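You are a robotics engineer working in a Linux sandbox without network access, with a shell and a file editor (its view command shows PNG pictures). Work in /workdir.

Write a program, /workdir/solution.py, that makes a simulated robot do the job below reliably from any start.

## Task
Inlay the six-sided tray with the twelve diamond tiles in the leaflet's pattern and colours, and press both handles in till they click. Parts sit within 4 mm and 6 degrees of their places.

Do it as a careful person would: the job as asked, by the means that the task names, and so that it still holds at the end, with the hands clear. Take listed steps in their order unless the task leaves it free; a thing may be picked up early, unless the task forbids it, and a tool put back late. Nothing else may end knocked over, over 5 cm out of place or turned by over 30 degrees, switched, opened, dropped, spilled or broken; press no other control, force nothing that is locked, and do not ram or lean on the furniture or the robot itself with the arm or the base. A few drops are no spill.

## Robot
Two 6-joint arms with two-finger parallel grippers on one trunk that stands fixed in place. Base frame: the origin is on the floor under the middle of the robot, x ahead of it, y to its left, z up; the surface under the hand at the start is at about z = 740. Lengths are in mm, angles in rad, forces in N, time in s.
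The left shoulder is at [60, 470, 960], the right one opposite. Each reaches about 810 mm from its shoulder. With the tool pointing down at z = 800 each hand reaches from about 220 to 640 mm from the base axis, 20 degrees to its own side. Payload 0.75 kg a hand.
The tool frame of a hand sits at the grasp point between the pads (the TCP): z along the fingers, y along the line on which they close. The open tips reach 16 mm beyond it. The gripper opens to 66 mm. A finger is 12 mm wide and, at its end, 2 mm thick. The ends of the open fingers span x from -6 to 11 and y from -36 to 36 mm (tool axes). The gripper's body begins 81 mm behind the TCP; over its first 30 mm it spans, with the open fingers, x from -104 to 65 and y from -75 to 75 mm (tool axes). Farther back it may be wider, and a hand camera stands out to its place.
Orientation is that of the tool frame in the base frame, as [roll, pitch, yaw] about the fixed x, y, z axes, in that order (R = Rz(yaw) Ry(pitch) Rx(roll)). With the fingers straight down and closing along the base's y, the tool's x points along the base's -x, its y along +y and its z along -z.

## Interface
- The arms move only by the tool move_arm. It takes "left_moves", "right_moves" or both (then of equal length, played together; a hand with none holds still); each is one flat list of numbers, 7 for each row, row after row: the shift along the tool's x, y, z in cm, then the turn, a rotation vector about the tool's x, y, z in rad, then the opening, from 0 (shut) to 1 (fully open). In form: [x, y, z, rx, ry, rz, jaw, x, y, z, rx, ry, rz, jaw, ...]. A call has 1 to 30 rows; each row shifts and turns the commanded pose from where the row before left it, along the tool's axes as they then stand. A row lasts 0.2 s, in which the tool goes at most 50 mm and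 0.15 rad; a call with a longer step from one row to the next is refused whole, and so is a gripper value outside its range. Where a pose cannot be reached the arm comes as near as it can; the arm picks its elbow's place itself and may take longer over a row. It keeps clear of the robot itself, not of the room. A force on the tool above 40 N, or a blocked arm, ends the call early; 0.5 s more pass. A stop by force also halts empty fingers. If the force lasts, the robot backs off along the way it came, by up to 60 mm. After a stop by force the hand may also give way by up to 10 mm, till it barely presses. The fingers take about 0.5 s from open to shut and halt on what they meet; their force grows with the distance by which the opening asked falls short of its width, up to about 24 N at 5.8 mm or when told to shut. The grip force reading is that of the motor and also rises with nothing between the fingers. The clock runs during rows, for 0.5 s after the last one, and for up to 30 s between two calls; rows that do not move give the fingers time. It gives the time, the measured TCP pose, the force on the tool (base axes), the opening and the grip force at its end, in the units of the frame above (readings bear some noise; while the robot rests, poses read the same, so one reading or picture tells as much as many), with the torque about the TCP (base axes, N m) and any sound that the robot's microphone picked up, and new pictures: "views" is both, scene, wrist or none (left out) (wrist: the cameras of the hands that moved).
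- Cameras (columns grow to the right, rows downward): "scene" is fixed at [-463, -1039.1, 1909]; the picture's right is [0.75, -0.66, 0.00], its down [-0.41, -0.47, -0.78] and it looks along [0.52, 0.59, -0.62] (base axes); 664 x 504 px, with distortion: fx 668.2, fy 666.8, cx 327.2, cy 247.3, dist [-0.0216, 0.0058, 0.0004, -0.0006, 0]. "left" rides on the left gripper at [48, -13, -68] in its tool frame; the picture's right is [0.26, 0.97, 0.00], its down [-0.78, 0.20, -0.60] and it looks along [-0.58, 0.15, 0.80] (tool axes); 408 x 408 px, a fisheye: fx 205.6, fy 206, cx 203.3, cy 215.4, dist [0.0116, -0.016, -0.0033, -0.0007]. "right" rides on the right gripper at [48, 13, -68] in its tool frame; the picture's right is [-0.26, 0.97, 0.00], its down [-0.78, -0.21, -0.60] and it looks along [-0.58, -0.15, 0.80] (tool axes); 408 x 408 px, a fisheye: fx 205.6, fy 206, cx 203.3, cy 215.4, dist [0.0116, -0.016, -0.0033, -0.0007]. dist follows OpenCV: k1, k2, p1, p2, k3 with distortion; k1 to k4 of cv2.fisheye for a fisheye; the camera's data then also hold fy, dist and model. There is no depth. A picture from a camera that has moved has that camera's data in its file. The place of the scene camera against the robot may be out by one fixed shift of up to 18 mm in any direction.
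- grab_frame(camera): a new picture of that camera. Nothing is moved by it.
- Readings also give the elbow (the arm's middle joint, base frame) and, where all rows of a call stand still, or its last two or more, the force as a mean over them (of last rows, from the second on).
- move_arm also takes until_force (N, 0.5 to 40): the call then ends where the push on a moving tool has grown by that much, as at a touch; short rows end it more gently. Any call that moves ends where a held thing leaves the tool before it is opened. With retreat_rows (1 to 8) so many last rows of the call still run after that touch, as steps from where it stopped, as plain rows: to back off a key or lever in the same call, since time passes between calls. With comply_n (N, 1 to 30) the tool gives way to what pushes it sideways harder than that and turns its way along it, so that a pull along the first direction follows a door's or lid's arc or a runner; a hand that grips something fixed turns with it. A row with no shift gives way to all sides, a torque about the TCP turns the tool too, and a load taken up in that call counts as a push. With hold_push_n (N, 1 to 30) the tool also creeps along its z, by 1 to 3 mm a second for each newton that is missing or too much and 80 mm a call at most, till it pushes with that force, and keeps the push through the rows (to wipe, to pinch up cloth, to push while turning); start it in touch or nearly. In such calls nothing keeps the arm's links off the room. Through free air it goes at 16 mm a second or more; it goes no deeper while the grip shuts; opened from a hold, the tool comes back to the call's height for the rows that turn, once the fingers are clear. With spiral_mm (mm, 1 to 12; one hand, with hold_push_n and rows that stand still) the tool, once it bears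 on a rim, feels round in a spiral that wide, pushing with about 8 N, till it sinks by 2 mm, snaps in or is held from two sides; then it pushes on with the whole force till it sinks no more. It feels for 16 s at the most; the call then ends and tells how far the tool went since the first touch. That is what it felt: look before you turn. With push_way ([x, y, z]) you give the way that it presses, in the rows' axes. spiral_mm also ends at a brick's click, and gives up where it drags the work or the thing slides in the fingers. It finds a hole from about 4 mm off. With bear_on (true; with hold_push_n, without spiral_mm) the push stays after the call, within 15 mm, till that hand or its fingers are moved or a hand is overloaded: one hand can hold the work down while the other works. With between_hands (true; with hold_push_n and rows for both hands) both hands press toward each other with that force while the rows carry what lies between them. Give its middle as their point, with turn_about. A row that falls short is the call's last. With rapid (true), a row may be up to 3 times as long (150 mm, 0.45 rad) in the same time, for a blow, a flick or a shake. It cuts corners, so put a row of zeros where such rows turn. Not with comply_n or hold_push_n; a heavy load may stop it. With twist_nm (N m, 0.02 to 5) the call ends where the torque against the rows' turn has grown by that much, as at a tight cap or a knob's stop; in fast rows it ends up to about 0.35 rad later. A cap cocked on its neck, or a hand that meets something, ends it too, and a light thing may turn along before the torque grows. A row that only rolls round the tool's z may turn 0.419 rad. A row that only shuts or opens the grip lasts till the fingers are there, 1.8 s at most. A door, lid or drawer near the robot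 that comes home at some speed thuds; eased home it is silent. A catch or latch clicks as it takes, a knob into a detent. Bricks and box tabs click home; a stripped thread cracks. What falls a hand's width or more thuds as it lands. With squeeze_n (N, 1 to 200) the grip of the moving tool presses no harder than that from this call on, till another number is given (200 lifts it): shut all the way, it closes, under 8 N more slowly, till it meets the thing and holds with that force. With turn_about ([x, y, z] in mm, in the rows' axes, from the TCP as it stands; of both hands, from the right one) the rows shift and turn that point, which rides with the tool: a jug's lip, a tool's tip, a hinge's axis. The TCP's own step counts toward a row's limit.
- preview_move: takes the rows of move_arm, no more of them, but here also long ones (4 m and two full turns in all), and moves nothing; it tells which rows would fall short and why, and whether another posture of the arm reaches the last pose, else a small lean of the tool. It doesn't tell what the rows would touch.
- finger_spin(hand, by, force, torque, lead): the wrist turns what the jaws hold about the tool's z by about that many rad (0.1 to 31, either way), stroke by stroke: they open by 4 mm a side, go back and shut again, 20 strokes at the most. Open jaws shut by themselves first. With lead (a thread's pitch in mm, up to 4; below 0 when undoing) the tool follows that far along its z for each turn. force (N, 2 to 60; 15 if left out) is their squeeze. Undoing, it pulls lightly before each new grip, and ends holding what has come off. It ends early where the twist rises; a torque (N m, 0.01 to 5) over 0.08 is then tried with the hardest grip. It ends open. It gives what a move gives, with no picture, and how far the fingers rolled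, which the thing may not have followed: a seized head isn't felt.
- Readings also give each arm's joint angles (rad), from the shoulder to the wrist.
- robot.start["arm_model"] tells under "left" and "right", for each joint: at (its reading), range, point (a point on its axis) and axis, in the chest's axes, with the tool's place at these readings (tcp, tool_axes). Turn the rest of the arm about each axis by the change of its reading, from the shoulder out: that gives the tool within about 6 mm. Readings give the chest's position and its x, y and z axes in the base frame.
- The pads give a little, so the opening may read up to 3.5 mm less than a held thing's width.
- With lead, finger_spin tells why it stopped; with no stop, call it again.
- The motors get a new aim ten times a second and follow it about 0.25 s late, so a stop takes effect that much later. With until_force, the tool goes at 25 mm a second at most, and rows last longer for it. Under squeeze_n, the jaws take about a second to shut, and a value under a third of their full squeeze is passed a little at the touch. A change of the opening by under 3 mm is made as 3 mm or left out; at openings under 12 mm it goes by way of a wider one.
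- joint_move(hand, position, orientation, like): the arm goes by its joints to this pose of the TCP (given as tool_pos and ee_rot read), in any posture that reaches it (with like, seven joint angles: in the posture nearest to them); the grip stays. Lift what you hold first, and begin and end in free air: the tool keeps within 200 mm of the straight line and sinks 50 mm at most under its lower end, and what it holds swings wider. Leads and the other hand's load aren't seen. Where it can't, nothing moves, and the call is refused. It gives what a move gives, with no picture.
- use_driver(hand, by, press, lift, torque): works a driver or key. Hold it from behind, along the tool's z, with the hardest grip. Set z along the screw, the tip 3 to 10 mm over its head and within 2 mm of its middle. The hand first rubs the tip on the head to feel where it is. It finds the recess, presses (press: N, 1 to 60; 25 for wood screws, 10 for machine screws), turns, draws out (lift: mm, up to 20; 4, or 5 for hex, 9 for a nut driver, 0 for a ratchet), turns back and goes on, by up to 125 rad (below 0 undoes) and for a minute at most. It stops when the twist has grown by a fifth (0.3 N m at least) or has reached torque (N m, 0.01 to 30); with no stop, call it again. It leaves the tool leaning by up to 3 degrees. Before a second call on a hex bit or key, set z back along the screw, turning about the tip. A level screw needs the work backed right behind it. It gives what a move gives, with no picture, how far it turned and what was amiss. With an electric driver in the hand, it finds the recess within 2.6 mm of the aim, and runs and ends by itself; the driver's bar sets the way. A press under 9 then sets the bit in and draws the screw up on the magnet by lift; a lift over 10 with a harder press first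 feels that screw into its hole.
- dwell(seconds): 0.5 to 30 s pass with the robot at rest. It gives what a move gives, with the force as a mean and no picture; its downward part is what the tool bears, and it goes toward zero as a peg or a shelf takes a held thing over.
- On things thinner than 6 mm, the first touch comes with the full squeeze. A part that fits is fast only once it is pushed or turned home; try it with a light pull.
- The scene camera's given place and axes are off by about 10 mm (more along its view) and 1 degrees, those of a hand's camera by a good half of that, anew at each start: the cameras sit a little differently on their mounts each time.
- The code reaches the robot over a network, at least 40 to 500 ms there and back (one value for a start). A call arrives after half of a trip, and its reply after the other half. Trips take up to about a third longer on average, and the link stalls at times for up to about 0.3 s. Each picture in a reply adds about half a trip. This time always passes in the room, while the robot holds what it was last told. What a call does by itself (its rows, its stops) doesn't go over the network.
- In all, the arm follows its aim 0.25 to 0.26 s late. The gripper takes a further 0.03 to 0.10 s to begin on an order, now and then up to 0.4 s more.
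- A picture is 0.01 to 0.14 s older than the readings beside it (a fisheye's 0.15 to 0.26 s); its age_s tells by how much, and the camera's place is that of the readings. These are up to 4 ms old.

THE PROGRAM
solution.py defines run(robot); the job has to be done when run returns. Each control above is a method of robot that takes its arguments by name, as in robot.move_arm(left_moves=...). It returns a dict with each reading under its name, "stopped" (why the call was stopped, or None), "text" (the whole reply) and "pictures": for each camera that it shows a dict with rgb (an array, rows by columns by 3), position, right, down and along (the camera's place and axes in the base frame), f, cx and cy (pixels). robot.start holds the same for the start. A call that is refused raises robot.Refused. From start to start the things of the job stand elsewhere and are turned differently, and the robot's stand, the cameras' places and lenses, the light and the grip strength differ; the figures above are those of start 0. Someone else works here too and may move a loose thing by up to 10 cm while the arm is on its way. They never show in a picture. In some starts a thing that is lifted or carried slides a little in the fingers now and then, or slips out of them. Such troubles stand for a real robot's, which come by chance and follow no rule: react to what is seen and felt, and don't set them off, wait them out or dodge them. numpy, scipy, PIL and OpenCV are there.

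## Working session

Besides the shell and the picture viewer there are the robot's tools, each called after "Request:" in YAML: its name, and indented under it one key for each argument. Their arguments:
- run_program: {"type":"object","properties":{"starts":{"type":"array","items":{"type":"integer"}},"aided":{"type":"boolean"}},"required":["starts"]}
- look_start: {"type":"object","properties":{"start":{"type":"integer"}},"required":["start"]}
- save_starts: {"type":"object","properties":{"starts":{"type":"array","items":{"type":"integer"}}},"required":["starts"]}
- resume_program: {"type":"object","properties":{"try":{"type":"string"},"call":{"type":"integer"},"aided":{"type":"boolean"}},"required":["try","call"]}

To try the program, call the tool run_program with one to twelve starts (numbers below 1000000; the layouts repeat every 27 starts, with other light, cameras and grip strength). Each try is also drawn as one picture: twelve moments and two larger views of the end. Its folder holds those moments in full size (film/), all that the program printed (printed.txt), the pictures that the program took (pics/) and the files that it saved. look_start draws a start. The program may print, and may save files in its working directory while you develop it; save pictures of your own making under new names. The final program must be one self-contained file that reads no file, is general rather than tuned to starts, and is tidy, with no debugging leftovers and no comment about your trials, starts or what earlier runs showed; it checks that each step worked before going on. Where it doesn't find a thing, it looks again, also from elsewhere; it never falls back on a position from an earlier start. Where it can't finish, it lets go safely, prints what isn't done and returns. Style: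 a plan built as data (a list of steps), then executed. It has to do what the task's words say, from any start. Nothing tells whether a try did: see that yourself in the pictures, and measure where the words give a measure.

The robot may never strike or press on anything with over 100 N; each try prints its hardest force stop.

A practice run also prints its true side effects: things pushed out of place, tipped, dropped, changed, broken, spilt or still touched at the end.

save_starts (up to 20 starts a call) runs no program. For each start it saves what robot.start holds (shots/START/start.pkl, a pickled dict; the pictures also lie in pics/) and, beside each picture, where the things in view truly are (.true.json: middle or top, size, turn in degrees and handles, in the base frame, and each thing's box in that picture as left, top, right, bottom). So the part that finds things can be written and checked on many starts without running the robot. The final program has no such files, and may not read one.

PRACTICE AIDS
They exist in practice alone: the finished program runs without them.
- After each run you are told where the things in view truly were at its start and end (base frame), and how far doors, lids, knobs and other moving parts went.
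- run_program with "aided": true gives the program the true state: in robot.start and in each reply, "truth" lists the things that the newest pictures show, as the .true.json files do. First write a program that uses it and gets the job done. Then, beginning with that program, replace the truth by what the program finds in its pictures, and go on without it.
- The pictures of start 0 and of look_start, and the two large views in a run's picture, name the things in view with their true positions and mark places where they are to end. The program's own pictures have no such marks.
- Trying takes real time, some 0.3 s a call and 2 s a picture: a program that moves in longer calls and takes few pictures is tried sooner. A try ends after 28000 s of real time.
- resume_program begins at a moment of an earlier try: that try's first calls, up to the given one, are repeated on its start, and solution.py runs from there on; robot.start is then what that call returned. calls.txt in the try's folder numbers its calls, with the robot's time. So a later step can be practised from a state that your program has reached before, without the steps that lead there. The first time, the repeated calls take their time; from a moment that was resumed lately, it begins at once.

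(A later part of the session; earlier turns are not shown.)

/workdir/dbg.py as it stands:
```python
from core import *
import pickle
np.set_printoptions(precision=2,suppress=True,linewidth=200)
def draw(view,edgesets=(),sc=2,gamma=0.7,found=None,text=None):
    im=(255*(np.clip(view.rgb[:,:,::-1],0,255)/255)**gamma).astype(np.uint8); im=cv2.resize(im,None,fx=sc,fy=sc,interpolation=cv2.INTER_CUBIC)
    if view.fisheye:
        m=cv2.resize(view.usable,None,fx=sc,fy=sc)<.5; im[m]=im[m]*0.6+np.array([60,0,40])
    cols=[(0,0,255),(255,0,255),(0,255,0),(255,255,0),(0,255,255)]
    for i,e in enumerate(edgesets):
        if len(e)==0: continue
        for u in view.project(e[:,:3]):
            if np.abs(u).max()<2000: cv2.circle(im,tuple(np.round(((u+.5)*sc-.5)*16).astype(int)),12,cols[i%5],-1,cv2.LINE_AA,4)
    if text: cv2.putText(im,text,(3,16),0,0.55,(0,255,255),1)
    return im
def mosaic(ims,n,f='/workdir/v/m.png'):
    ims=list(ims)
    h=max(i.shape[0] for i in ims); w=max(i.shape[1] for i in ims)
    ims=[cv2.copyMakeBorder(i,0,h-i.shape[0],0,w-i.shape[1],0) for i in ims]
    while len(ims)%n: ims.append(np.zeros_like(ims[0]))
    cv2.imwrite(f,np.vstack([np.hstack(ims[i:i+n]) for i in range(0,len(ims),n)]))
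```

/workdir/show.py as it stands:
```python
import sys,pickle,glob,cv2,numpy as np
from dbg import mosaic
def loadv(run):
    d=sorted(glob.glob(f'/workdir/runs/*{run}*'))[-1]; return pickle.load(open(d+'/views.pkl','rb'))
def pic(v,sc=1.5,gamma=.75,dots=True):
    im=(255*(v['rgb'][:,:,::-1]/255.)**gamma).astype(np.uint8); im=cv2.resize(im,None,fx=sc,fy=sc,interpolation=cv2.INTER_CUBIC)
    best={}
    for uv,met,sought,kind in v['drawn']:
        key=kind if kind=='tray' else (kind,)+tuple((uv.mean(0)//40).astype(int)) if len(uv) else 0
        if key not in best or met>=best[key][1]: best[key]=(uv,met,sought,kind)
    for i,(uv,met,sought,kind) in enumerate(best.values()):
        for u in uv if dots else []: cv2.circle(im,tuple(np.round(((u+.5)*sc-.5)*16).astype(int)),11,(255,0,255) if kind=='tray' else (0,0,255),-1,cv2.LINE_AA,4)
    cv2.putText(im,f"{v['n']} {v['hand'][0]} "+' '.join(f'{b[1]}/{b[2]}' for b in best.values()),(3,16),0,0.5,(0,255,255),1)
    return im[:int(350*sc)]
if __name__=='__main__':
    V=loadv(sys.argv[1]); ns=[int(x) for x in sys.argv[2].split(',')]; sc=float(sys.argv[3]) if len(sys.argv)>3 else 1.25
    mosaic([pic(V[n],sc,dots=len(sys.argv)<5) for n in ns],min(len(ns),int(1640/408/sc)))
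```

```bash
cd /workdir; sed -n 150,420p runs/025_start21/log.txt | grep -v "< relay\|set_jaw" | cut -c1-170
```

```text
379    < locate  = fit(660.2,358.5,799.0 y89.8 t0.3) 133/174 
379   < study  = True [1.1s]
379   > study  brass(526.3,26.6,755.0 y-0.1 t0.0) [559.3, -245.4, 765.0] [view41 view42 view43 view44 view45 view46]
389     tray view50 57 90 [-0.2  0.1  0.2] [ 0.02  0.09 -0.07]
389    < locate  = fit(553.4,-218.2,763.3 y-90.8 t89.1) 178/207 
389   < study  = True [1.2s]
389 > draw_board 
389  > clear_away  []
389  < clear_away  = False 
402   tray view51 107 137 [-0.5  0.1  0.6] [ 0.08  0.03 -0.21]
406   go L (441.3,54.6,783.9 y-120.1 t5.0) miss [ 1.5 -1.6  0.1] [-0.4 -0.3  0.1] F [-0.3, 1.0, 1.2]
410   go L (428.5,55.8,783.8 y-120.2 t4.9) miss [-11.3  -0.2   0.1] [ 0.9  1.4 -0.6] F [16.1, -12.8, -4.4]
412   go L (427.7,55.7,783.9 y-120.2 t4.9) miss [-11.3  -1.    0.2] [ 1.   1.4 -0.7] F [19.1, -14.7, -6.3] push [-5.  0.  0.]
415   go L (427.0,55.1,783.9 y-120.2 t4.9) miss [-9.5 -3.3 -0.1] [ 0.8  0.8 -0.8] F [20.3, -14.3, -4.6] push [-10.   0.   0.]
417   go L (424.5,53.3,783.8 y-120.2 t4.9) miss [-8.8 -6.4 -0.7] [ 0.6  0.  -1.2] F [20.1, -11.8, -3.6] push [-14.   0.   0.]
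419   go L (421.3,50.6,783.3 y-120.2 t4.9) miss [-12.1  -9.3  -1.4] [ 0.6 -0.3 -1.7] F [15.1, -3.7, -0.1] push [-18.   0.   0.]
422   go L (421.4,47.8,782.7 y-120.2 t4.9) miss [-11.2 -12.1  -2.4] [ 0.5 -1.  -2.1] F [15.9, -2.9, -0.1] push [-24.   0.   0.]
425   go L (420.7,44.9,781.8 y-120.2 t4.9) miss [-10.5 -14.9  -3.2] [ 0.3 -1.7 -2.5] F [17.2, -2.9, 3.0] push [-28.   0.   0.]
428   go L (419.2,42.1,781.0 y-120.2 t4.9) miss [-10.  -18.2  -3.5] [-0.2 -2.3 -2.7] F [14.4, 2.1, 4.9] push [-28.   0.   0.]
431   go L (417.2,39.0,780.5 y-120.2 t4.9) miss [ -9.4 -21.   -3.7] [-0.8 -2.9 -2.6] F [10.7, 5.3, 10.6] push [-28.   0.   0.]
435   go L (414.6,36.1,780.2 y-120.2 t4.9) miss [-10.8 -23.4  -3. ] [-1.1 -3.  -2.8] F [8.6, 9.3, 9.7] push [-28.   0.   0.]
438   go L (413.5,33.6,780.6 y-120.2 t4.9) miss [-11.4 -25.6  -2.5] [-1.4 -3.2 -2.8] F [9.7, 8.3, 9.0] push [-28.   0.   0.]
442   go L (412.9,31.3,781.1 y-120.2 t4.9) miss [ -9.4 -26.8  -0.9] [-1.9 -3.6 -2.8] F [7.0, 10.8, 9.6] push [-28.   0.   0.]
445   go L (410.3,29.7,782.3 y-120.2 t4.9) miss [-10.9 -28.    0.8] [-2.  -3.7 -3. ] F [7.3, 11.1, 7.9] push [-28.   0.   0.]
449   go L (409.2,28.4,783.9 y-120.2 t4.9) miss [ -9.1 -29.1   2.6] [-2.3 -4.1 -3. ] F [8.4, 10.4, 7.8] push [-28.   0.   0.]
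453   go L (406.3,27.2,785.6 y-120.2 t4.9) miss [ -8.5 -29.    4.2] [-2.6 -4.  -3. ] F [5.8, 10.8, 0.7] push [-28.   0.   0.]
457   go L (402.8,27.0,787.3 y-120.2 t4.9) miss [-10.2 -29.7   5.8] [-2.3 -3.7 -3.2] F [15.4, 3.2, 2.9] push [-28.   0.   0.]
461   go L (401.0,26.3,788.9 y-120.2 t4.9) miss [ -9.5 -30.7   6.9] [-2.6 -4.1 -3.2] F [10.4, 8.5, 1.4] push [-28.   0.   0.]
465   go L (398.5,25.5,790.1 y-120.2 t4.9) miss [-10.2 -31.8   7.8] [-2.7 -4.3 -3.3] F [11.1, 8.2, 0.4] push [-28.   0.   0.]
469   go L (396.6,24.5,791.2 y-120.2 t4.9) miss [ -9.8 -32.8   8.6] [-3.1 -4.3 -3.1] F [10.6, 10.0, 1.9] push [-28.   0.   0.]
470   go L (406.4,57.3,782.6 y-116.7 t6.9) miss [ 0.  -0.5  0.2] [ 0.  -0.1 -0. ] F [0.2, -0.1, -1.8]
474  > find_tray  L
483   < spot_tray  = [(515.5,36.8,751.5 y0.6 t1.7) 0.89] 
483    tray view52 517 544 [ 1.4 12.7  0.3] [ 0.26 -0.08  1.51]
483  < find_tray  = view52 
483  > survey 
488    tray view53 229 252 [ 0.4 -0.8  0.2] [-0.03  0.03 -0.01]
497    tray view55 414 433 [ 0.1 -0.2  0.2] [-0.05  0.    0.12]
505    tray view56 197 209 [-0.6 -0.3 -0.3] [-0.01  0.07  0.02]
515    tray view58 378 405 [ 0.1  0.3 -0.5] [-0.03  0.04 -0.05]
515   > study  brass(493.7,37.8,755.0 y1.3 t0.0) [640.7, 401.8, 765.0] [view53 view54 view55 view56 view57 view58]
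526    < locate  = fit(629.8,368.3,797.7 y90.6 t1.9) 111/145 
526   < study  = True [1.1s]
526   > study  brass(493.7,37.8,755.0 y1.3 t0.0) [532.7, -237.2, 765.0] [view53 view54 view55 view56 view57 view58]
536     tray view62 61 93 [0.3 0.6 0.4] [ 0.06  0.05 -0.05]
536    < locate  = fit(525.4,-207.3,762.4 y-90.2 t89.8) 163/207 
536   < study  = True [1.1s]
536 ! draw_board Trouble('the board has not come near enough')
536 > recover 
536  > review_inlay 
536  > survey 
542    tray view63 226 250 [ 0.1 -0.4  0.1] [-0.02  0.01  0.01]
554    tray view65 415 429 [0.4 0.2 0.3] [ 0.02 -0.06  0.06]
563    tray view66 185 198 [-0.7 -0.6 -0.6] [-0.06  0.05  0.07]
572    tray view68 386 410 [ 0.4 -0.1  0. ] [-0.   -0.03 -0.08]
572   > study  brass(494.0,38.0,755.0 y1.4 t0.0) [641.0, 402.0, 765.0] [view63 view64 view65 view66 view67 view68]
583    < locate  = fit(629.6,368.9,798.0 y90.4 t1.4) 109/143 
583   < study  = True [1.1s]
583   > study  brass(494.0,38.0,755.0 y1.4 t0.0) [530.0, -234.0, 765.0] [view63 view64 view65 view66 view67 view68]
594     tray view72 68 104 [-0.3  0.5  0.2] [0.05 0.07 0.04]
594    < locate  = fit(526.0,-206.8,761.2 y-90.2 t88.9) 176/207 
594   < study  = True [1.1s]
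594 > draw_board 
594  > clear_away  []
594  < clear_away  = False 
606   tray view73 110 122 [-0.1  0.4  0.4] [ 0.02  0.04 -0.08]
609   go L (408.2,63.8,783.9 y-118.6 t5.0) miss [-0.1  1.2 -5.5] [ 0.2  0.2 -0.2] F [-0.6, 0.8, 2.0]
613   go L (395.8,62.7,788.7 y-118.9 t5.4) miss [-11.2  -0.7  -0.6] [ 0.8  1.  -0.7] F [11.9, -9.3, -6.4]
616   go L (395.0,62.2,788.3 y-118.9 t5.4) miss [-11.8  -1.6  -1.3] [ 1.1  1.3 -0.8] F [16.5, -11.7, -8.6] push [-5.  0.  0.]
618   go L (394.8,61.4,787.7 y-118.9 t5.4) miss [-11.1  -3.2  -2.4] [ 1.   0.9 -0.8] F [12.8, -6.6, -0.2] push [-10.   0.   0.]
620   go L (393.9,60.1,786.7 y-118.9 t5.4) miss [-12.   -4.4  -3.5] [ 1.   0.8 -1.1] F [17.4, -7.0, -0.5] push [-15.   0.   0.]
622   go L (393.9,58.8,785.6 y-118.9 t5.4) miss [-9.8 -7.  -5. ] [ 0.8 -0.4 -1.3] F [15.2, -3.3, -0.6] push [-21.   0.   0.]
625   go L (391.7,56.7,784.3 y-118.9 t5.4) miss [-11.8  -9.2  -6.2] [ 0.9 -0.7 -2.1] F [17.2, -4.3, 1.3] push [-25.   0.   0.]
628   go L (391.5,54.4,783.0 y-118.9 t5.4) miss [-10.1 -12.3  -7.3] [ 0.6 -1.6 -2.3] F [15.2, -0.6, 5.4] push [-28.   0.   0.]
631   go L (389.6,51.6,781.8 y-118.9 t5.4) miss [ -9.  -14.6  -8.9] [ 0.2 -2.  -2.6] F [15.1, 0.0, 6.9] push [-28.   0.   0.]
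634   go L (386.7,49.2,780.4 y-118.9 t5.4) miss [ -6.9 -11.8  -8.9] [ 0.3 -1.9 -2.3] F [13.7, 1.0, 8.2] push [-28.   0.   0.]
636   go L (385.7,50.4,780.0 y-118.9 t5.4) miss [ -7.4 -10.7  -9.2] [ 0.3 -1.9 -2.2] F [17.5, -3.5, 11.1] push [-28.   0.   0.]
639   go L (385.7,51.5,779.6 y-118.9 t5.4) miss [ -5.4 -10.2  -9.4] [ 0.4 -2.3 -2.3] F [13.4, -2.2, 11.1] push [-28.   0.   0.]
641   go L (385.7,52.2,779.3 y-118.9 t5.4) miss [ -4.1 -10.1  -9.2] [ 0.1 -2.4 -2. ] F [13.9, -0.7, 11.4] push [-28.   0.   0.]
644   go L (385.7,52.5,779.4 y-118.9 t5.4) miss [ -2.9 -10.   -9. ] [ 0.1 -2.4 -1.8] F [12.2, 0.7, 11.6] push [-28.   0.   0.]
645   go L (388.6,62.5,788.5 y-116.9 t6.9) miss [-0.2  0.2  0.1] [0.1 0.1 0.3] F [1.6, -1.8, -2.1]
649  > find_tray  L
657   < spot_tray  = [(500.8,47.3,755.7 y-0.4 t1.6) 0.88] 
657    tray view74 521 542 [4.1 6.2 0.5] [ 0.06 -0.16 -0.82]
657  < find_tray  = view74 
657  > survey 
661    tray view75 240 267 [ 0.8 -0.   0. ] [ 0.02 -0.05 -0.01]
670    tray view77 459 472 [0.3 0.4 0.1] [ 0.05 -0.12  0.08]
680    tray view78 204 220 [-0.1 -0.7 -0.3] [-0.03  0.02 -0.03]
688    tray view80 378 402 [ 0.3  0.1 -0.4] [ 0.02  0.01 -0.12]
688   > study  brass(478.7,44.4,755.0 y0.5 t0.0) [625.7, 408.4, 765.0] [view75 view76 view77 view78 view79 view80]
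699    < locate  = fit(615.1,375.8,799.1 y90.1 t0.1) 128/144 
699   < study  = True [1.1s]
699   > study  brass(478.7,44.4,755.0 y0.5 t0.0) [517.7, -230.6, 765.0] [view75 view76 view77 view78 view79 view80]
709     tray view84 72 103 [-0.5  0.3 -0.1] [0.01 0.07 0.06]
709    < locate  = fit(512.4,-201.4,761.9 y-89.9 t88.8) 166/207 
709   < study  = True [1.1s]
709 > lay_tile  60
709  > fetch 
709   > pick  <0.47 blue(446.7,275.4,767.0 y93.3 t0.0) L w48/60 c0.03 tool-tilt10 ->(540.2,118.2,783.0 y-29.5 t0.0)>
718     refind view85 blue(445.9,276.4,767.1 y93.5 t0.3) True (71, 72) [-0.8  1.1  0.1] [-0.2 -0.3  0.2]
721     refind view86 blue(446.3,276.5,767.2 y93.4 t0.2) True (72, 72) [0.4 0.  0.1] [-0.1  0.2 -0.1]
723     go L (445.0,274.0,786.0 y-116.5 t9.8) miss [-0.4 -0.1 -0.2] [0.1 0.1 0. ] F [-2.9, 1.1, -0.2]
725     go L (445.1,274.0,778.0 y-116.5 t9.8) miss [-0.9  0.9 -0.6] [ 0.3  0.1 -0.2] F [-1.8, 0.2, 0.8]
729   < pick  = True 
729  < fetch  = <0.47 blue(446.3,276.5,767.2 y93.4 t0.2) L w48/60 c0.03 tool-tilt10 ->(540.2,118.2,783.0 y-29.5 t0.0)> 
729 ROOM 2.4 [-1.   -1.75]
740 STOP stopped in row 30 (left hand): the held thing left the tool; the commanded pose is now the measured one
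740 ! lay_tile Trouble('a move was stopped: stopped in row 30 (left hand): the held thing left the tool; the commanded pose is now the measured one')
740 > recover 
743  > review_inlay 
743  > survey 
748    tray view87 234 266 [ 0.3 -0.  -0.1] [ 0.01 -0.04  0.  ]
756    tray view89 437 467 [ 0.1  0.4 -0.1] [ 0.07 -0.08  0.09]
766    tray view90 139 204 [ 0.2 -0.5 -0. ] [-0.   -0.03 -0.04]
774    tray view92 341 407 [ 0.9  0.  -0.1] [ 0.   -0.02 -0.14]
774   > study  brass(478.6,44.4,755.0 y0.5 t0.0) [625.6, 408.4, 765.0] [view87 view88 view89 view90 view91 view92]
784    < locate  = fit(614.7,376.1,799.1 y-90.5 t0.9) 125/145 
784   < study  = True [1.1s]
784   > study  brass(478.6,44.4,755.0 y0.5 t0.0) [517.6, -230.6, 765.0] [view87 view88 view89 view90 view91 view92]
795     tray view96 71 104 [-0.  -0.  -0.2] [-0.02  0.04 -0.02]
795    < locate  = fit(512.2,-201.5,762.4 y-89.7 t89.7) 153/203 
795   < study  = True [1.1s]
795 > lay_tile  60
795  > fetch 
795   > pick  <0.54 blue(526.2,116.7,787.0 y3.9 t0.0) L w48/60 c0.03 tool-tilt10 ->(540.3,118.2,783.0 y-29.5 t0.0)>
806     tray view97 285 309 [0.5 0.7 0.7] [-0.02 -0.01  0.09]
806     refind view97 blue(526.3,116.8,787.0 y3.9 t0.0) False (50, 72) [0. 0. 0.] [0. 0. 0.]
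806    > study  blue(526.3,116.8,787.0 y3.9 t0.0) [526.3, 116.8, 787.0]
809      tray view98 454 485 [0.1 0.  0.1] [-0.04  0.    0.06]
813      tray view99 123 160 [ 0.7  1.2 -0.3] [ 0.12 -0.1  -0.11]
813     < locate  = fit(525.8,117.1,781.4 y3.1 t16.7) 72/72 
813    < study  = True 
813   < pick  = False 
813   > pick  <0.73 blue(525.8,117.1,781.4 y3.1 t16.7) L w48/60 c0.13 tool-tilt19 ->(540.3,118.2,783.0 y-29.5 t0.0)>
823     tray view100 397 441 [-0.7  0.2  0.2] [-0.11  0.2   0.11]
823     refind view100 blue(526.9,117.2,781.1 y3.2 t17.3) True (72, 72) [ 1.3 -0.  -0.3] [ 0.7 -0.1  0.1]
826     tray view101 209 244 [-0.5  0.1 -0.1] [-0.04 -0.01 -0.11]
826     refind view101 blue(527.2,117.0,781.3 y3.3 t17.5) True (72, 72) [ 0.4 -0.3  0.2] [0.2 0.1 0.1]
828     go L (522.4,113.0,799.2 y-28.5 t19.7) miss [-0.5  1.  -0.9] [ 0.4  0.3 -0.2] F [0.8, -0.3, 1.1]
830     go L (523.4,115.2,791.6 y-28.5 t19.7) miss [ 0.3  0.6 -0.4] [0.1 0.2 0.2] F [0.8, -0.4, 0.6]
835   < pick  = True 
835  < fetch  = <0.73 blue(527.2,117.0,781.3 y3.3 t17.5) L w48/60 c0.13 tool-tilt20 ->(540.3,118.2,783.0 y-29.5 t0.0)> 
835 ROOM 2.4 [-1.   -1.75]
853   grip view102 shift(tool) [-1.3  0.1  3.4] turn [ 0.4 -0.3  0.5] [(60, 61)] w 46.8
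853   tray view102 262 285 [-0.2  0.3  0.2] [ 0.07 -0.01 -0.06]
855   go L (537.8,119.0,813.2 y-59.3 t10.4) miss [ 0.6  0.5 -1.4] [-0.2 -0.   0.1] F [-1.1, 0.8, 0.7]
856   grip view103 shift(tool) [ 0.  -0.   0.1] turn [-0.1 -0.1 -0. ] [(60, 61)] w 46.8
856   tray view103 228 243 [-0.2  0.   0.2] [-0.07 -0.02 -0.04]
858   go L (537.7,119.1,805.3 y-59.4 t10.5) miss [-0.6  0.2 -0.7] [-0.1  0.1  0.1] F [-0.4, -0.5, 1.8]
860   go L (537.7,119.1,790.8 y-59.4 t10.5) miss [-1.3  0.2 -2.1] [ 0.1  0.5 -0.1] F [0.8, -1.2, 0.5]
861   grip view104 shift(tool) [ 0.  -0.  -0.1] turn [-0.1 -0.  -0. ] [(60, 61)] w 46.8
861   tray view104 150 166 [-0.3  0.2  0.1] [-0.05 -0.03 -0.04]
861 SINK 8.8 of 9.4 [ 1.3 -0.1] [-0.  -0.4  0.2]
863   go L (540.0,123.3,791.8 y-59.4 t10.5) miss [2.  2.7 0.4] [ 0.  -0.   0.4] F [0.0, -1.7, -1.1]
869   tray view105 359 390 [1.9 0.7 0.4] [-0.08 -0.26 -0.09]
869   refind view105 blue(538.1,118.3,774.5 y-29.7 t0.2) True (72, 72) [-2.2 -1.4 -0.5] [ 0.2  0.1 -0.3]
869   refind view105 blue(538.1,118.3,774.5 y-29.7 t0.2) True (72, 72) [-0. -0. -0.] [ 0.1 -0.   0. ]
869 > lay_tile  -60
869  > fetch 
869   > pick  <0.93 green(447.3,-189.3,767.0 y85.9 t0.0) R w48/60 c0.21 tool-tilt25 ->(541.3,-27.5,783.0 y30.6 t0.0)>
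885     tray view106 218 242 [1.6 2.3 0.6] [-0.24 -0.46 -0.28]
885     refind view106 green(445.9,-190.9,768.2 y86.9 t4.9) True (65, 72) [-1.4 -1.5  1.2] [1.4 4.7 1.1]
888     tray view107 157 194 [0.2 0.  0.4] [-0.02 -0.04 -0.08]
888     refind view107 green(444.3,-187.6,766.6 y86.1 t0.4) True (72, 72) [-1.6  3.3 -1.6] [-1.6 -4.4 -0.9]
891     go R (447.4,-193.6,784.9 y-64.1 t25.0) miss [0.7 0.4 3.2] [ 0.4 -0.4 -0.3] F [3.4, 1.8, -0.5]
893     go R (447.3,-193.6,776.9 y-64.1 t25.0) miss [ 0.5  0.4 -1.2] [ 0.1 -0.1  0. ] F [0.5, 0.2, 2.3]
898   < pick  = True 
898  < fetch  = <0.93 green(444.3,-187.6,766.6 y86.1 t0.4) R w48/60 c0.21 tool-tilt25 ->(541.3,-27.5,783.0 y30.6 t0.0)> 
898 ROOM 2.4 [-1.    1.75]
904   grip view108 shift(tool) [-0.9 -2.3  0.8] turn [ 0.6 -0.9 -0.2] [(59, 63)] w 46.8
904   tray view108 152 186 [0.7 2.7 0.6] [ 0.19 -0.02  0.01]
906   go R (533.0,-30.6,810.7 y-119.9 t24.3) miss [-0.1  0.1  0.4] [-0.  -0.1  0.1] F [-4.0, -3.2, 0.1]
907   grip view109 shift(tool) [-0.  -0.2 -0.3] turn [0.6 0.1 0.3] [(57, 63)] w 46.8
907   tray view109 139 190 [0.2 0.2 0.2] [-0.06  0.05  0.03]
909   go R (533.1,-30.4,802.5 y-119.7 t24.4) miss [1.8 0.1 1.8] [ 0.3 -0.2  0.1] F [-3.1, -2.6, 0.6]
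911   go R (533.1,-30.4,791.3 y-119.7 t24.4) miss [1.8 0.1 0.3] [ 0.1 -0.5  0.3] F [-5.6, -3.6, 2.0]
912   grip view110 shift(tool) [ 0.9 -0.  -0.9] turn [-0.9 -0.1 -0.3] [(61, 63)] w 46.8
912   tray view110 121 163 [0.1 0.1 0.1] [ 0.08 -0.02 -0.07]
912 SINK 7.2 of 6.0 [-2.5 -1.2] [0.3 1.1 0.4]
914   go R (535.9,-33.3,792.0 y-119.9 t24.2) miss [ 4.2 -2.4  0.3] [ 0.1 -0.8 -0.2] F [-1.9, 1.1, -0.9]
920   tray view111 224 292 [ 0.3 -0.2 -0.2] [-0.14 -0.01  0.29]
920   refind view111 green(537.5,-26.4,774.8 y31.2 t0.4) True (72, 72) [-4.   1.5 -0.2] [-0.2 -0.3  0.7]
920   refind view111 green(537.5,-26.4,774.8 y31.2 t0.4) True (72, 72) [-0. -0.  0.] [-0. -0.  0.]
920 > lay_tile  180
920  > fetch 
920   > pick  <0.34 cream(447.1,423.6,767.0 y59.7 t0.0) L w48/60 c0.01 tool-tilt5 ->(413.6,45.0,783.0 y-89.5 t0.0)>
928     refind view112 cream(445.9,424.4,767.0 y59.4 t0.4) True (72, 72) [-1.2  0.8  0. ] [ 0.3 -0.3 -0.3]
931     refind view113 cream(445.7,424.0,767.0 y59.4 t0.3) True (72, 72) [-0.2 -0.4 -0. ] [-0.1  0.1  0. ]
933     go L (445.6,422.6,785.7 y-90.6 t5.2) miss [ 1.1 -0.2  1. ] [ 0.   0.  -0.1] F [1.2, -0.2, 1.1]
935     go L (445.6,422.6,777.7 y-90.6 t5.2) miss [-0.3  0.1  0.2] [ 0.  -0.3 -0.1] F [-3.5, 0.7, 0.8]
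940   < pick  = True 
940  < fetch  = <0.34 cream(445.7,424.0,767.0 y59.4 t0.3) L w48/60 c0.01 tool-tilt5 ->(413.6,45.0,783.0 y-89.5 t0.0)> 
940 ROOM 2.4 [2. 0.]
954   grip view114 shift(tool) [-0.7 -1.5  0.7] turn [ 1.1 -1.6  1. ] [(52, 57)] w 46.8
954   tray view114 217 292 [2.2 0.  0.7] [-0.37 -0.15  0.14]
956   go L (413.8,46.4,810.0 y121.5 t3.5) miss [-0.1 -0.8 -0.3] [-0.1  0.2  0.4] F [-3.4, 4.3, 0.7]
957   grip view115 shift(tool) [ 0.  -0.2 -0.3] turn [-0.5  0.4 -0.2] [(52, 57)] w 46.8
957   tray view115 194 255 [ 0.6 -0.   0. ] [-0.04  0.    0.12]
959   go L (414.1,46.5,801.7 y121.3 t3.8) miss [ 1.  -0.4  3. ] [-0.5 -0.1  0.1] F [-0.6, 0.7, 1.3]
961   go L (414.1,46.5,790.4 y121.3 t3.8) miss [-1.  -0.9  0.3] [-0.2 -0.1 -0.2] F [-0.4, 1.7, 0.9]
962   grip view116 shift(tool) [ 0.5 -0.2 -0.7] turn [-0.3  0.6 -0.6] [(55, 58)] w 46.8
962   tray view116 187 237 [0.3 0.  0.1] [0.03 0.03 0.16]
962 SINK 7.5 of 5.7 [0.3 1.5] [0.9 0.1 0.7]
965   go L (409.8,46.2,791.4 y120.7 t4.4) miss [-3.2 -1.3  2.2] [-0.2  0.1 -0.3] F [5.3, -5.4, -2.7]
971   tray view117 288 337 [-1.6 -0.1 -0.2] [-0.18  0.16  0.11]
971   refind view117 cream(415.6,46.4,775.0 y-89.3 t0.5) True (72, 72) [ 2.9  1.7 -0. ] [0.3 0.4 0.1]
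971   refind view117 cream(415.6,46.4,775.0 y-89.3 t0.5) True (72, 72) [0. 0. 0.] [-0.   0.1 -0. ]
971 > lay_tile  0
971  > fetch 
971   > pick  <1.40 cream(358.8,276.0,767.0 y93.7 t0.0) L w48/60 c0.30 tool-tilt30 ->(582.7,46.4,783.0 y-89.4 t0.0)>
982     refind view118 cream(357.8,275.7,767.0 y93.4 t0.3) True (72, 72) [-1.  -0.3 -0. ] [ 0.3  0.  -0.3]
985     refind view119 cream(358.1,275.5,766.9 y93.2 t0.4) True (72, 72) [ 0.3 -0.2 -0.1] [ 0.   0.3 -0.2]
987     go L (362.5,268.7,784.8 y-56.8 t30.4) miss [-0.5  0.6 -0.6] [0.  0.1 0.1] F [-3.6, 2.3, 0.5]
989     go L (362.5,268.7,776.8 y-56.8 t30.4) miss [-1.3  0.  -0.7] [ 0.3  0.1 -0.1] F [0.8, -0.9, 1.8]
994   < pick  = True 
994  < fetch  = <1.40 cream(358.1,275.5,766.9 y93.2 t0.4) L w48/60 c0.30 tool-tilt30 ->(582.7,46.4,783.0 y-89.4 t0.0)> 
994 ROOM 1.8 [-2. -1.]
1007   grip view120 shift(tool) [-0.6 -0.8  3.1] turn [ 0.3  3.9 -0.5] [(51, 56)] w 46.8
1007   tray view120 114 171 [0.8 0.6 0.1] [0.15 0.03 0.23]
1010   go L (575.0,54.1,810.7 y120.3 t33.9) miss [ 1.5 -2.   5.7] [-0.7 -0.8  0.1] F [5.2, -4.0, -2.3]
1011   grip view121 shift(tool) [ 0.9  0.1 -1.1] turn [-0.2  0.1  0.3] [(53, 55)] w 46.8
1011   tray view121 66 109 [-0.2 -0.5 -0.2] [-0.08  0.09  0.08]
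1013   go L (575.7,52.9,802.2 y120.6 t34.0) miss [ 0.2 -0.3 -1.9] [-0.  -0.   0.2] F [-4.4, 1.8, 0.4]
1016   go L (575.7,52.9,790.2 y120.6 t34.0) miss [-0.2  0.4  0.3] [0.2 0.  0.1] F [-1.7, 1.6, 1.2]
1017   grip view122 shift(tool) [-0.5 -0.3  0.7] turn [-0.1 -0.1  0. ] [(54, 55)] w 46.8
1017 ! lay_tile Trouble('the tray cannot be made out')
1017 > recover 
1018  > put_down  L
1034    go L (409.5,217.5,782.5 y-134.4 t33.9) miss [0.2 0.5 1.3] [ 0.2 -0.  -0.3] F [0.1, 0.6, 0.7]
1038  > review_inlay 
1045    tray view123 361 424 [ 0.3  0.3 -0. ] [-0.04 -0.07  0.5 ]
1045    refind view123 blue(537.8,118.3,775.2 y-29.6 t0.2) True (72, 72) [-0.1 -0.3  0.7] [-0.1  0.1  0.1]
1045    refind view123 green(535.7,-27.4,774.4 y31.7 t0.4) True (58, 58) [-2.  -0.7 -0.5] [ 0.4 -0.   0.5]
1045    refind view123 cream(415.7,47.0,775.4 y-89.4 t0.3) True (72, 72) [0.1 0.7 0.4] [-0.5 -0.4 -0.1]
1050    tray view124 381 405 [ 0.3 -0.2  0.6] [-0.19  0.01  0.32]
1050    refind view124 green(536.0,-27.3,774.3 y32.3 t1.4) True (50, 51) [ 0.2  0.  -0.1] [ 0.6 -0.8  0.6]
1062    tray view125 349 413 [-0.7  0.3 -0.1] [-0.09 -0.01  0.41]
1062    refind view125 green(536.2,-27.4,774.2 y31.6 t0.7) True (72, 72) [ 0.2  0.  -0.1] [-0.8  0.6 -0.7]
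1067    tray view126 340 402 [-0.1 -1.1  0.5] [-0.09  0.12  0.17]
1067    refind view126 green(537.2,-27.3,773.6 y31.9 t0.9) True (72, 72) [ 1.   0.3 -0.5] [0.7 0.  0.2]
1067  > survey 
1076    tray view127 181 242 [-0.6 -0.6  0.3] [-0.1   0.16  0.06]
1085    tray view129 379 450 [-0.2  0.4 -0.2] [0.02 0.05 0.37]
1094    tray view130 136 189 [ 0.9 -0.7 -0.4] [-0.13 -0.18  0.07]
1103    tray view132 305 377 [ 0.2 -0.4 -0.5] [-0.18  0.03  0.18]
1103   > study  brass(478.2,44.9,755.0 y0.7 t0.0) [625.2, 408.9, 765.0] [view127 view128 view129 view130 view131 view132]
1113    < locate  = fit(614.6,374.9,797.1 y-90.0 t0.6) 130/143 
1113   < study  = True [1.1s]
1113   > study  brass(478.2,44.9,755.0 y0.7 t0.0) [517.2, -230.1, 765.0] [view127 view128 view129 view130 view131 view132]
1124     tray view136 75 104 [-0.2 -0.6 -0.7] [-0.12 -0.08  0.2 ]
1124    < locate  = fit(510.7,-200.9,762.4 y-90.2 t89.4) 160/207 
1124   < study  = True [1.1s]
```

```bash
cd /workdir; python show.py 025_start21 120,121,122,114 1.2; cat src/c_shapes.py | sed -n 1,175p
```

```text
# ---------------------------------------------------------------- the things' shapes

TABLE_TOP, BOARD_TOP, BOARD_HALF = 740.0, 755.0, (175.0, 430.0)
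TRAY_ON_BOARD = 20.0                        # the tray's middle lies this far beyond the board's
RIM_OUT, RIM_IN, RIM_TOP, FLOOR = 112.5, 97.7, 20.0, 8.0
LUG_HALF, LUG_OUT, LUG_TOP = 54.0, 136.8, 20.2
HOLE_X, HOLE_Y, HOLE_RADIUS = 36.0, 124.75, 3.25
TILE_LONG, TILE_SHORT, TILE_THICK = 47.8, 27.6, 12.0      # half diagonals
TILE_WIDTH = 2 * TILE_LONG * TILE_SHORT / math.hypot(TILE_LONG, TILE_SHORT)
TILE_CORNERS = np.array([[TILE_LONG, 0], [0, TILE_SHORT], [-TILE_LONG, 0], [0, -TILE_SHORT]])


def hexagon(apothem):
    a = np.arange(6) * 60 * DEG
    return np.c_[np.cos(a), np.sin(a)] * apothem / math.cos(30 * DEG)


def rectangle(x0, x1, y0, y1):
    (x0, x1), (y0, y1) = sorted((x0, x1)), sorted((y0, y1))
    return np.array([[x0, y0], [x1, y0], [x1, y1], [x0, y1]], float)


def at_height(outline, z):
    return np.c_[outline, np.full(len(outline), z)]


def side_normals(outline):
    """Outward normals of a counter-clockwise outline."""
    d = unit(np.roll(outline, -1, 0) - outline)
    return np.c_[d[:, 1], -d[:, 0]]


def prism(outline, z0, z1):
    """A convex solid as planes (n, c): inside is where n.x + c < 0."""
    n = side_normals(outline)
    return np.vstack([np.c_[n, np.zeros(len(n)), -(n * outline).sum(1)], [0, 0, 1, -z1], [0, 0, -1, z0]])


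def placed(solid, T):
    return solid @ inv(T)


def blocked(eye, points, solids):
    """Which points a solid hides from the eye."""
    hidden = np.zeros(len(points), bool)
    ray = points - eye
    end = 1 - 0.7 / np.linalg.norm(ray, axis=1)
    for solid in solids:
        start, rate = solid[:, :3] @ eye + solid[:, 3], ray @ solid[:, :3].T
        t = -start / np.where(np.abs(rate) < 1e-9, 1e-9, rate)
        enter = np.where(rate < 0, t, 0).max(1)
        hidden |= enter < np.minimum(np.where(rate >= 0, t, 1).min(1), end)
    return hidden


# A row of an edge table: point, direction, way out of its face, outward normal of the wall
# it belongs to, whether that wall has to show (1), be hidden (-1) or either (0), the sign of
# the step in brightness on the way out (0: any), and the number of the edge.
POINT, ALONG, OUT, WALL, FACING, STEP, EDGE = slice(0, 3), slice(3, 6), slice(6, 9), slice(9, 12), 12, 13, 14


def edge(a, b, out, wall=(0, 0, 0), facing=0, step=0, spacing=3.0, trim=2.5):
    a, b = np.asarray(a, float), np.asarray(b, float)
    length = np.linalg.norm(b - a)
    t = np.linspace(trim, length - trim, max(2, int(length / spacing)))
    rest = np.r_[unit(b - a), out, wall, facing, step, 0]
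    return np.c_[a + t[:, None] * unit(b - a), np.tile(rest, (len(t), 1))]


def edge_table(edges):
    for number, rows in enumerate(edges):
        rows[:, EDGE] = number
    return np.vstack(edges)


def outline_sides(outline, z):
    corners = at_height(outline, z)
    return zip(corners, np.roll(corners, -1, 0), at_height(side_normals(outline), 0))


def moved_edges(edges, T):
    out = edges.copy()
    out[:, POINT] = apply(T, edges[:, POINT])
    for part in (ALONG, OUT, WALL):
        out[:, part] = edges[:, part] @ T[:3, :3].T
    return out


def tray_edges():
    edges = []
    drop = (RIM_TOP - FLOOR) * UP
    outer = [side for side in outline_sides(hexagon(RIM_OUT), RIM_TOP) if abs(side[2][1]) < 0.9]
    for s in (1, -1):
        lug = rectangle(-LUG_HALF, LUG_HALF, s * RIM_OUT, s * LUG_OUT)
        outer += [side for side in outline_sides(lug, LUG_TOP) if side[2][1] * s > -0.5]
        for x in (-HOLE_X, HOLE_X):
            a = np.arange(8) * 45 * DEG
            ring = np.c_[np.cos(a), np.sin(a), 0 * a]
            edges.append(np.c_[[x, s * HOLE_Y, LUG_TOP] + HOLE_RADIUS * ring, np.cross(UP, ring), ring,
                               np.tile([0, 0, 0, 0, 1, 0], (8, 1))])
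    for a, b, n in outer:
        edges += [edge(a, b, n, n, -1, 1), edge(a, b, n, n, 1, -1)]
    for a, b, n in outline_sides(hexagon(RIM_IN), RIM_TOP):
        edges += [edge(a, b, -n, -n, 1, -1), edge(a - drop, b - drop, -n, -n, 1, 1)]
    return edge_table(edges)


def tray_solids():
    outer, inner = hexagon(RIM_OUT), hexagon(RIM_IN)
    walls = [np.array([inner[k - 1], outer[k - 1], outer[k], inner[k]]) for k in range(6)]
    lugs = [rectangle(-LUG_HALF, LUG_HALF, s * RIM_OUT, s * LUG_OUT) for s in (1, -1)]
    return [prism(wall, 0, RIM_TOP) for wall in walls + lugs]


TRAY_EDGES, TRAY_SOLIDS = tray_edges(), tray_solids()
TILE_EDGES = edge_table([edge(a, b, n, n, trim=4) for a, b, n in outline_sides(TILE_CORNERS, 0)])
TILE_SOLID = prism(TILE_CORNERS, -TILE_THICK, 0)          # a tile's frame lies in its top face

# A handle's frame lies in the middle of its bar, x along the bar, the pegs pointing to -z.
BAR_HALF, BAR_RADIUS, POST_RADIUS, COLLAR_RADIUS, PEG_RADIUS = 51.7, 5.65, 4.0, 6.9, 2.9
COLLAR_TOP, COLLAR_DEPTH, PEG_DEPTH = 24.3, 30.0, 39.1


def turned_part(origin, axis, profile):
    """Rings of points on a convex turned part; the profile lists distances along the axis, and radii."""
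    a = np.arange(24) * 15 * DEG
    ring = np.outer(np.cos(a), [0, 1, 0]) + np.outer(np.sin(a), np.cross(axis, [0, 1, 0]))
    return np.vstack([np.add(origin, np.multiply(axis, distance)) + radius * ring for distance, radius in profile])


def handle_parts():
    """The bar, then the posts, the collars and the pegs."""
    half = [(BAR_HALF, BAR_RADIUS - 1.5), (BAR_HALF - 1.5, BAR_RADIUS)]
    legs = [[(0, POST_RADIUS), (COLLAR_TOP, POST_RADIUS)],
            [(COLLAR_TOP, POST_RADIUS), (COLLAR_DEPTH - 2, COLLAR_RADIUS), (COLLAR_DEPTH, COLLAR_RADIUS)],
            [(COLLAR_DEPTH, PEG_RADIUS), (PEG_DEPTH - 1, PEG_RADIUS), (PEG_DEPTH, PEG_RADIUS - 0.8)]]
    return [turned_part((0, 0, 0), (1, 0, 0), half + [(-x, radius) for x, radius in half])] + [
        turned_part((x, 0, 0), -UP, profile) for profile in legs for x in (-HOLE_X, HOLE_X)]


HANDLE_PARTS, FIRST_PEG = handle_parts(), 5
PEG_TIPS = np.array([[-HOLE_X, 0, -PEG_DEPTH], [HOLE_X, 0, -PEG_DEPTH]])


def handle_edges(eye):
    """The outline of a handle as seen from this place in its frame."""
    ahead = unit(-15 * UP - eye)
    across = np.linalg.svd(ahead[None])[2][1:].T

    def flattened(points):
        return (points - eye) @ across * (np.linalg.norm(eye) / np.maximum((points - eye) @ ahead, 5))[:, None]
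    edges, outlines = [], []
    for number, part in enumerate(HANDLE_PARTS):
        corners = part[cv2.convexHull(flattened(part).astype(np.float32), returnPoints=False)[:, 0]]
        sides = np.roll(corners, -1, 0) - corners
        ends = np.cumsum(np.linalg.norm(sides, axis=1))
        at = np.arange(0.5, ends[-1], 1.5 if number else 2.5)
        k = np.searchsorted(ends, at)
        points = corners[k] + sides[k] - unit(sides[k]) * (ends[k] - at)[:, None]
        out = unit(np.cross(sides[k], points - eye))
        out *= np.sign(((points - part.mean(0)) * out).sum(1))[:, None]
        edges.append(np.c_[points, unit(sides[k]), out, np.zeros((len(k), 6))])
        outlines.append(prism(flattened(corners), -9, 9))
    edges = edge_table(edges)
    beyond = np.c_[flattened(edges[:, POINT] + edges[:, OUT]), np.tile([0, 1], (len(edges), 1))]
    return edges[np.all([((beyond @ outline.T).max(1) > 0.5) | (edges[:, EDGE] == number)
                         for number, outline in enumerate(outlines)], 0)]


# The hand, in tool axes. The frame's x is put through the middle of the fingertips.
TIP, TIP_HALF, JAW_OPEN = 16.0, 5.2, 66.0
FINGER_END = np.array([[5.2, 0, 16], [-5.2, 0, 16], [-5.2, 1.5, 16], [11.5, 23, -24], [-19.5, 23, -24],
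                       [11.5, 3.5, -24], [-19.5, 4, -24]])
FINGER_ROOT = np.array([[11.5, 23, -22], [-19.5, 23, -24], [11.5, 3.5, -24], [-19.5, 4, -24], [17, 32, -27],
```

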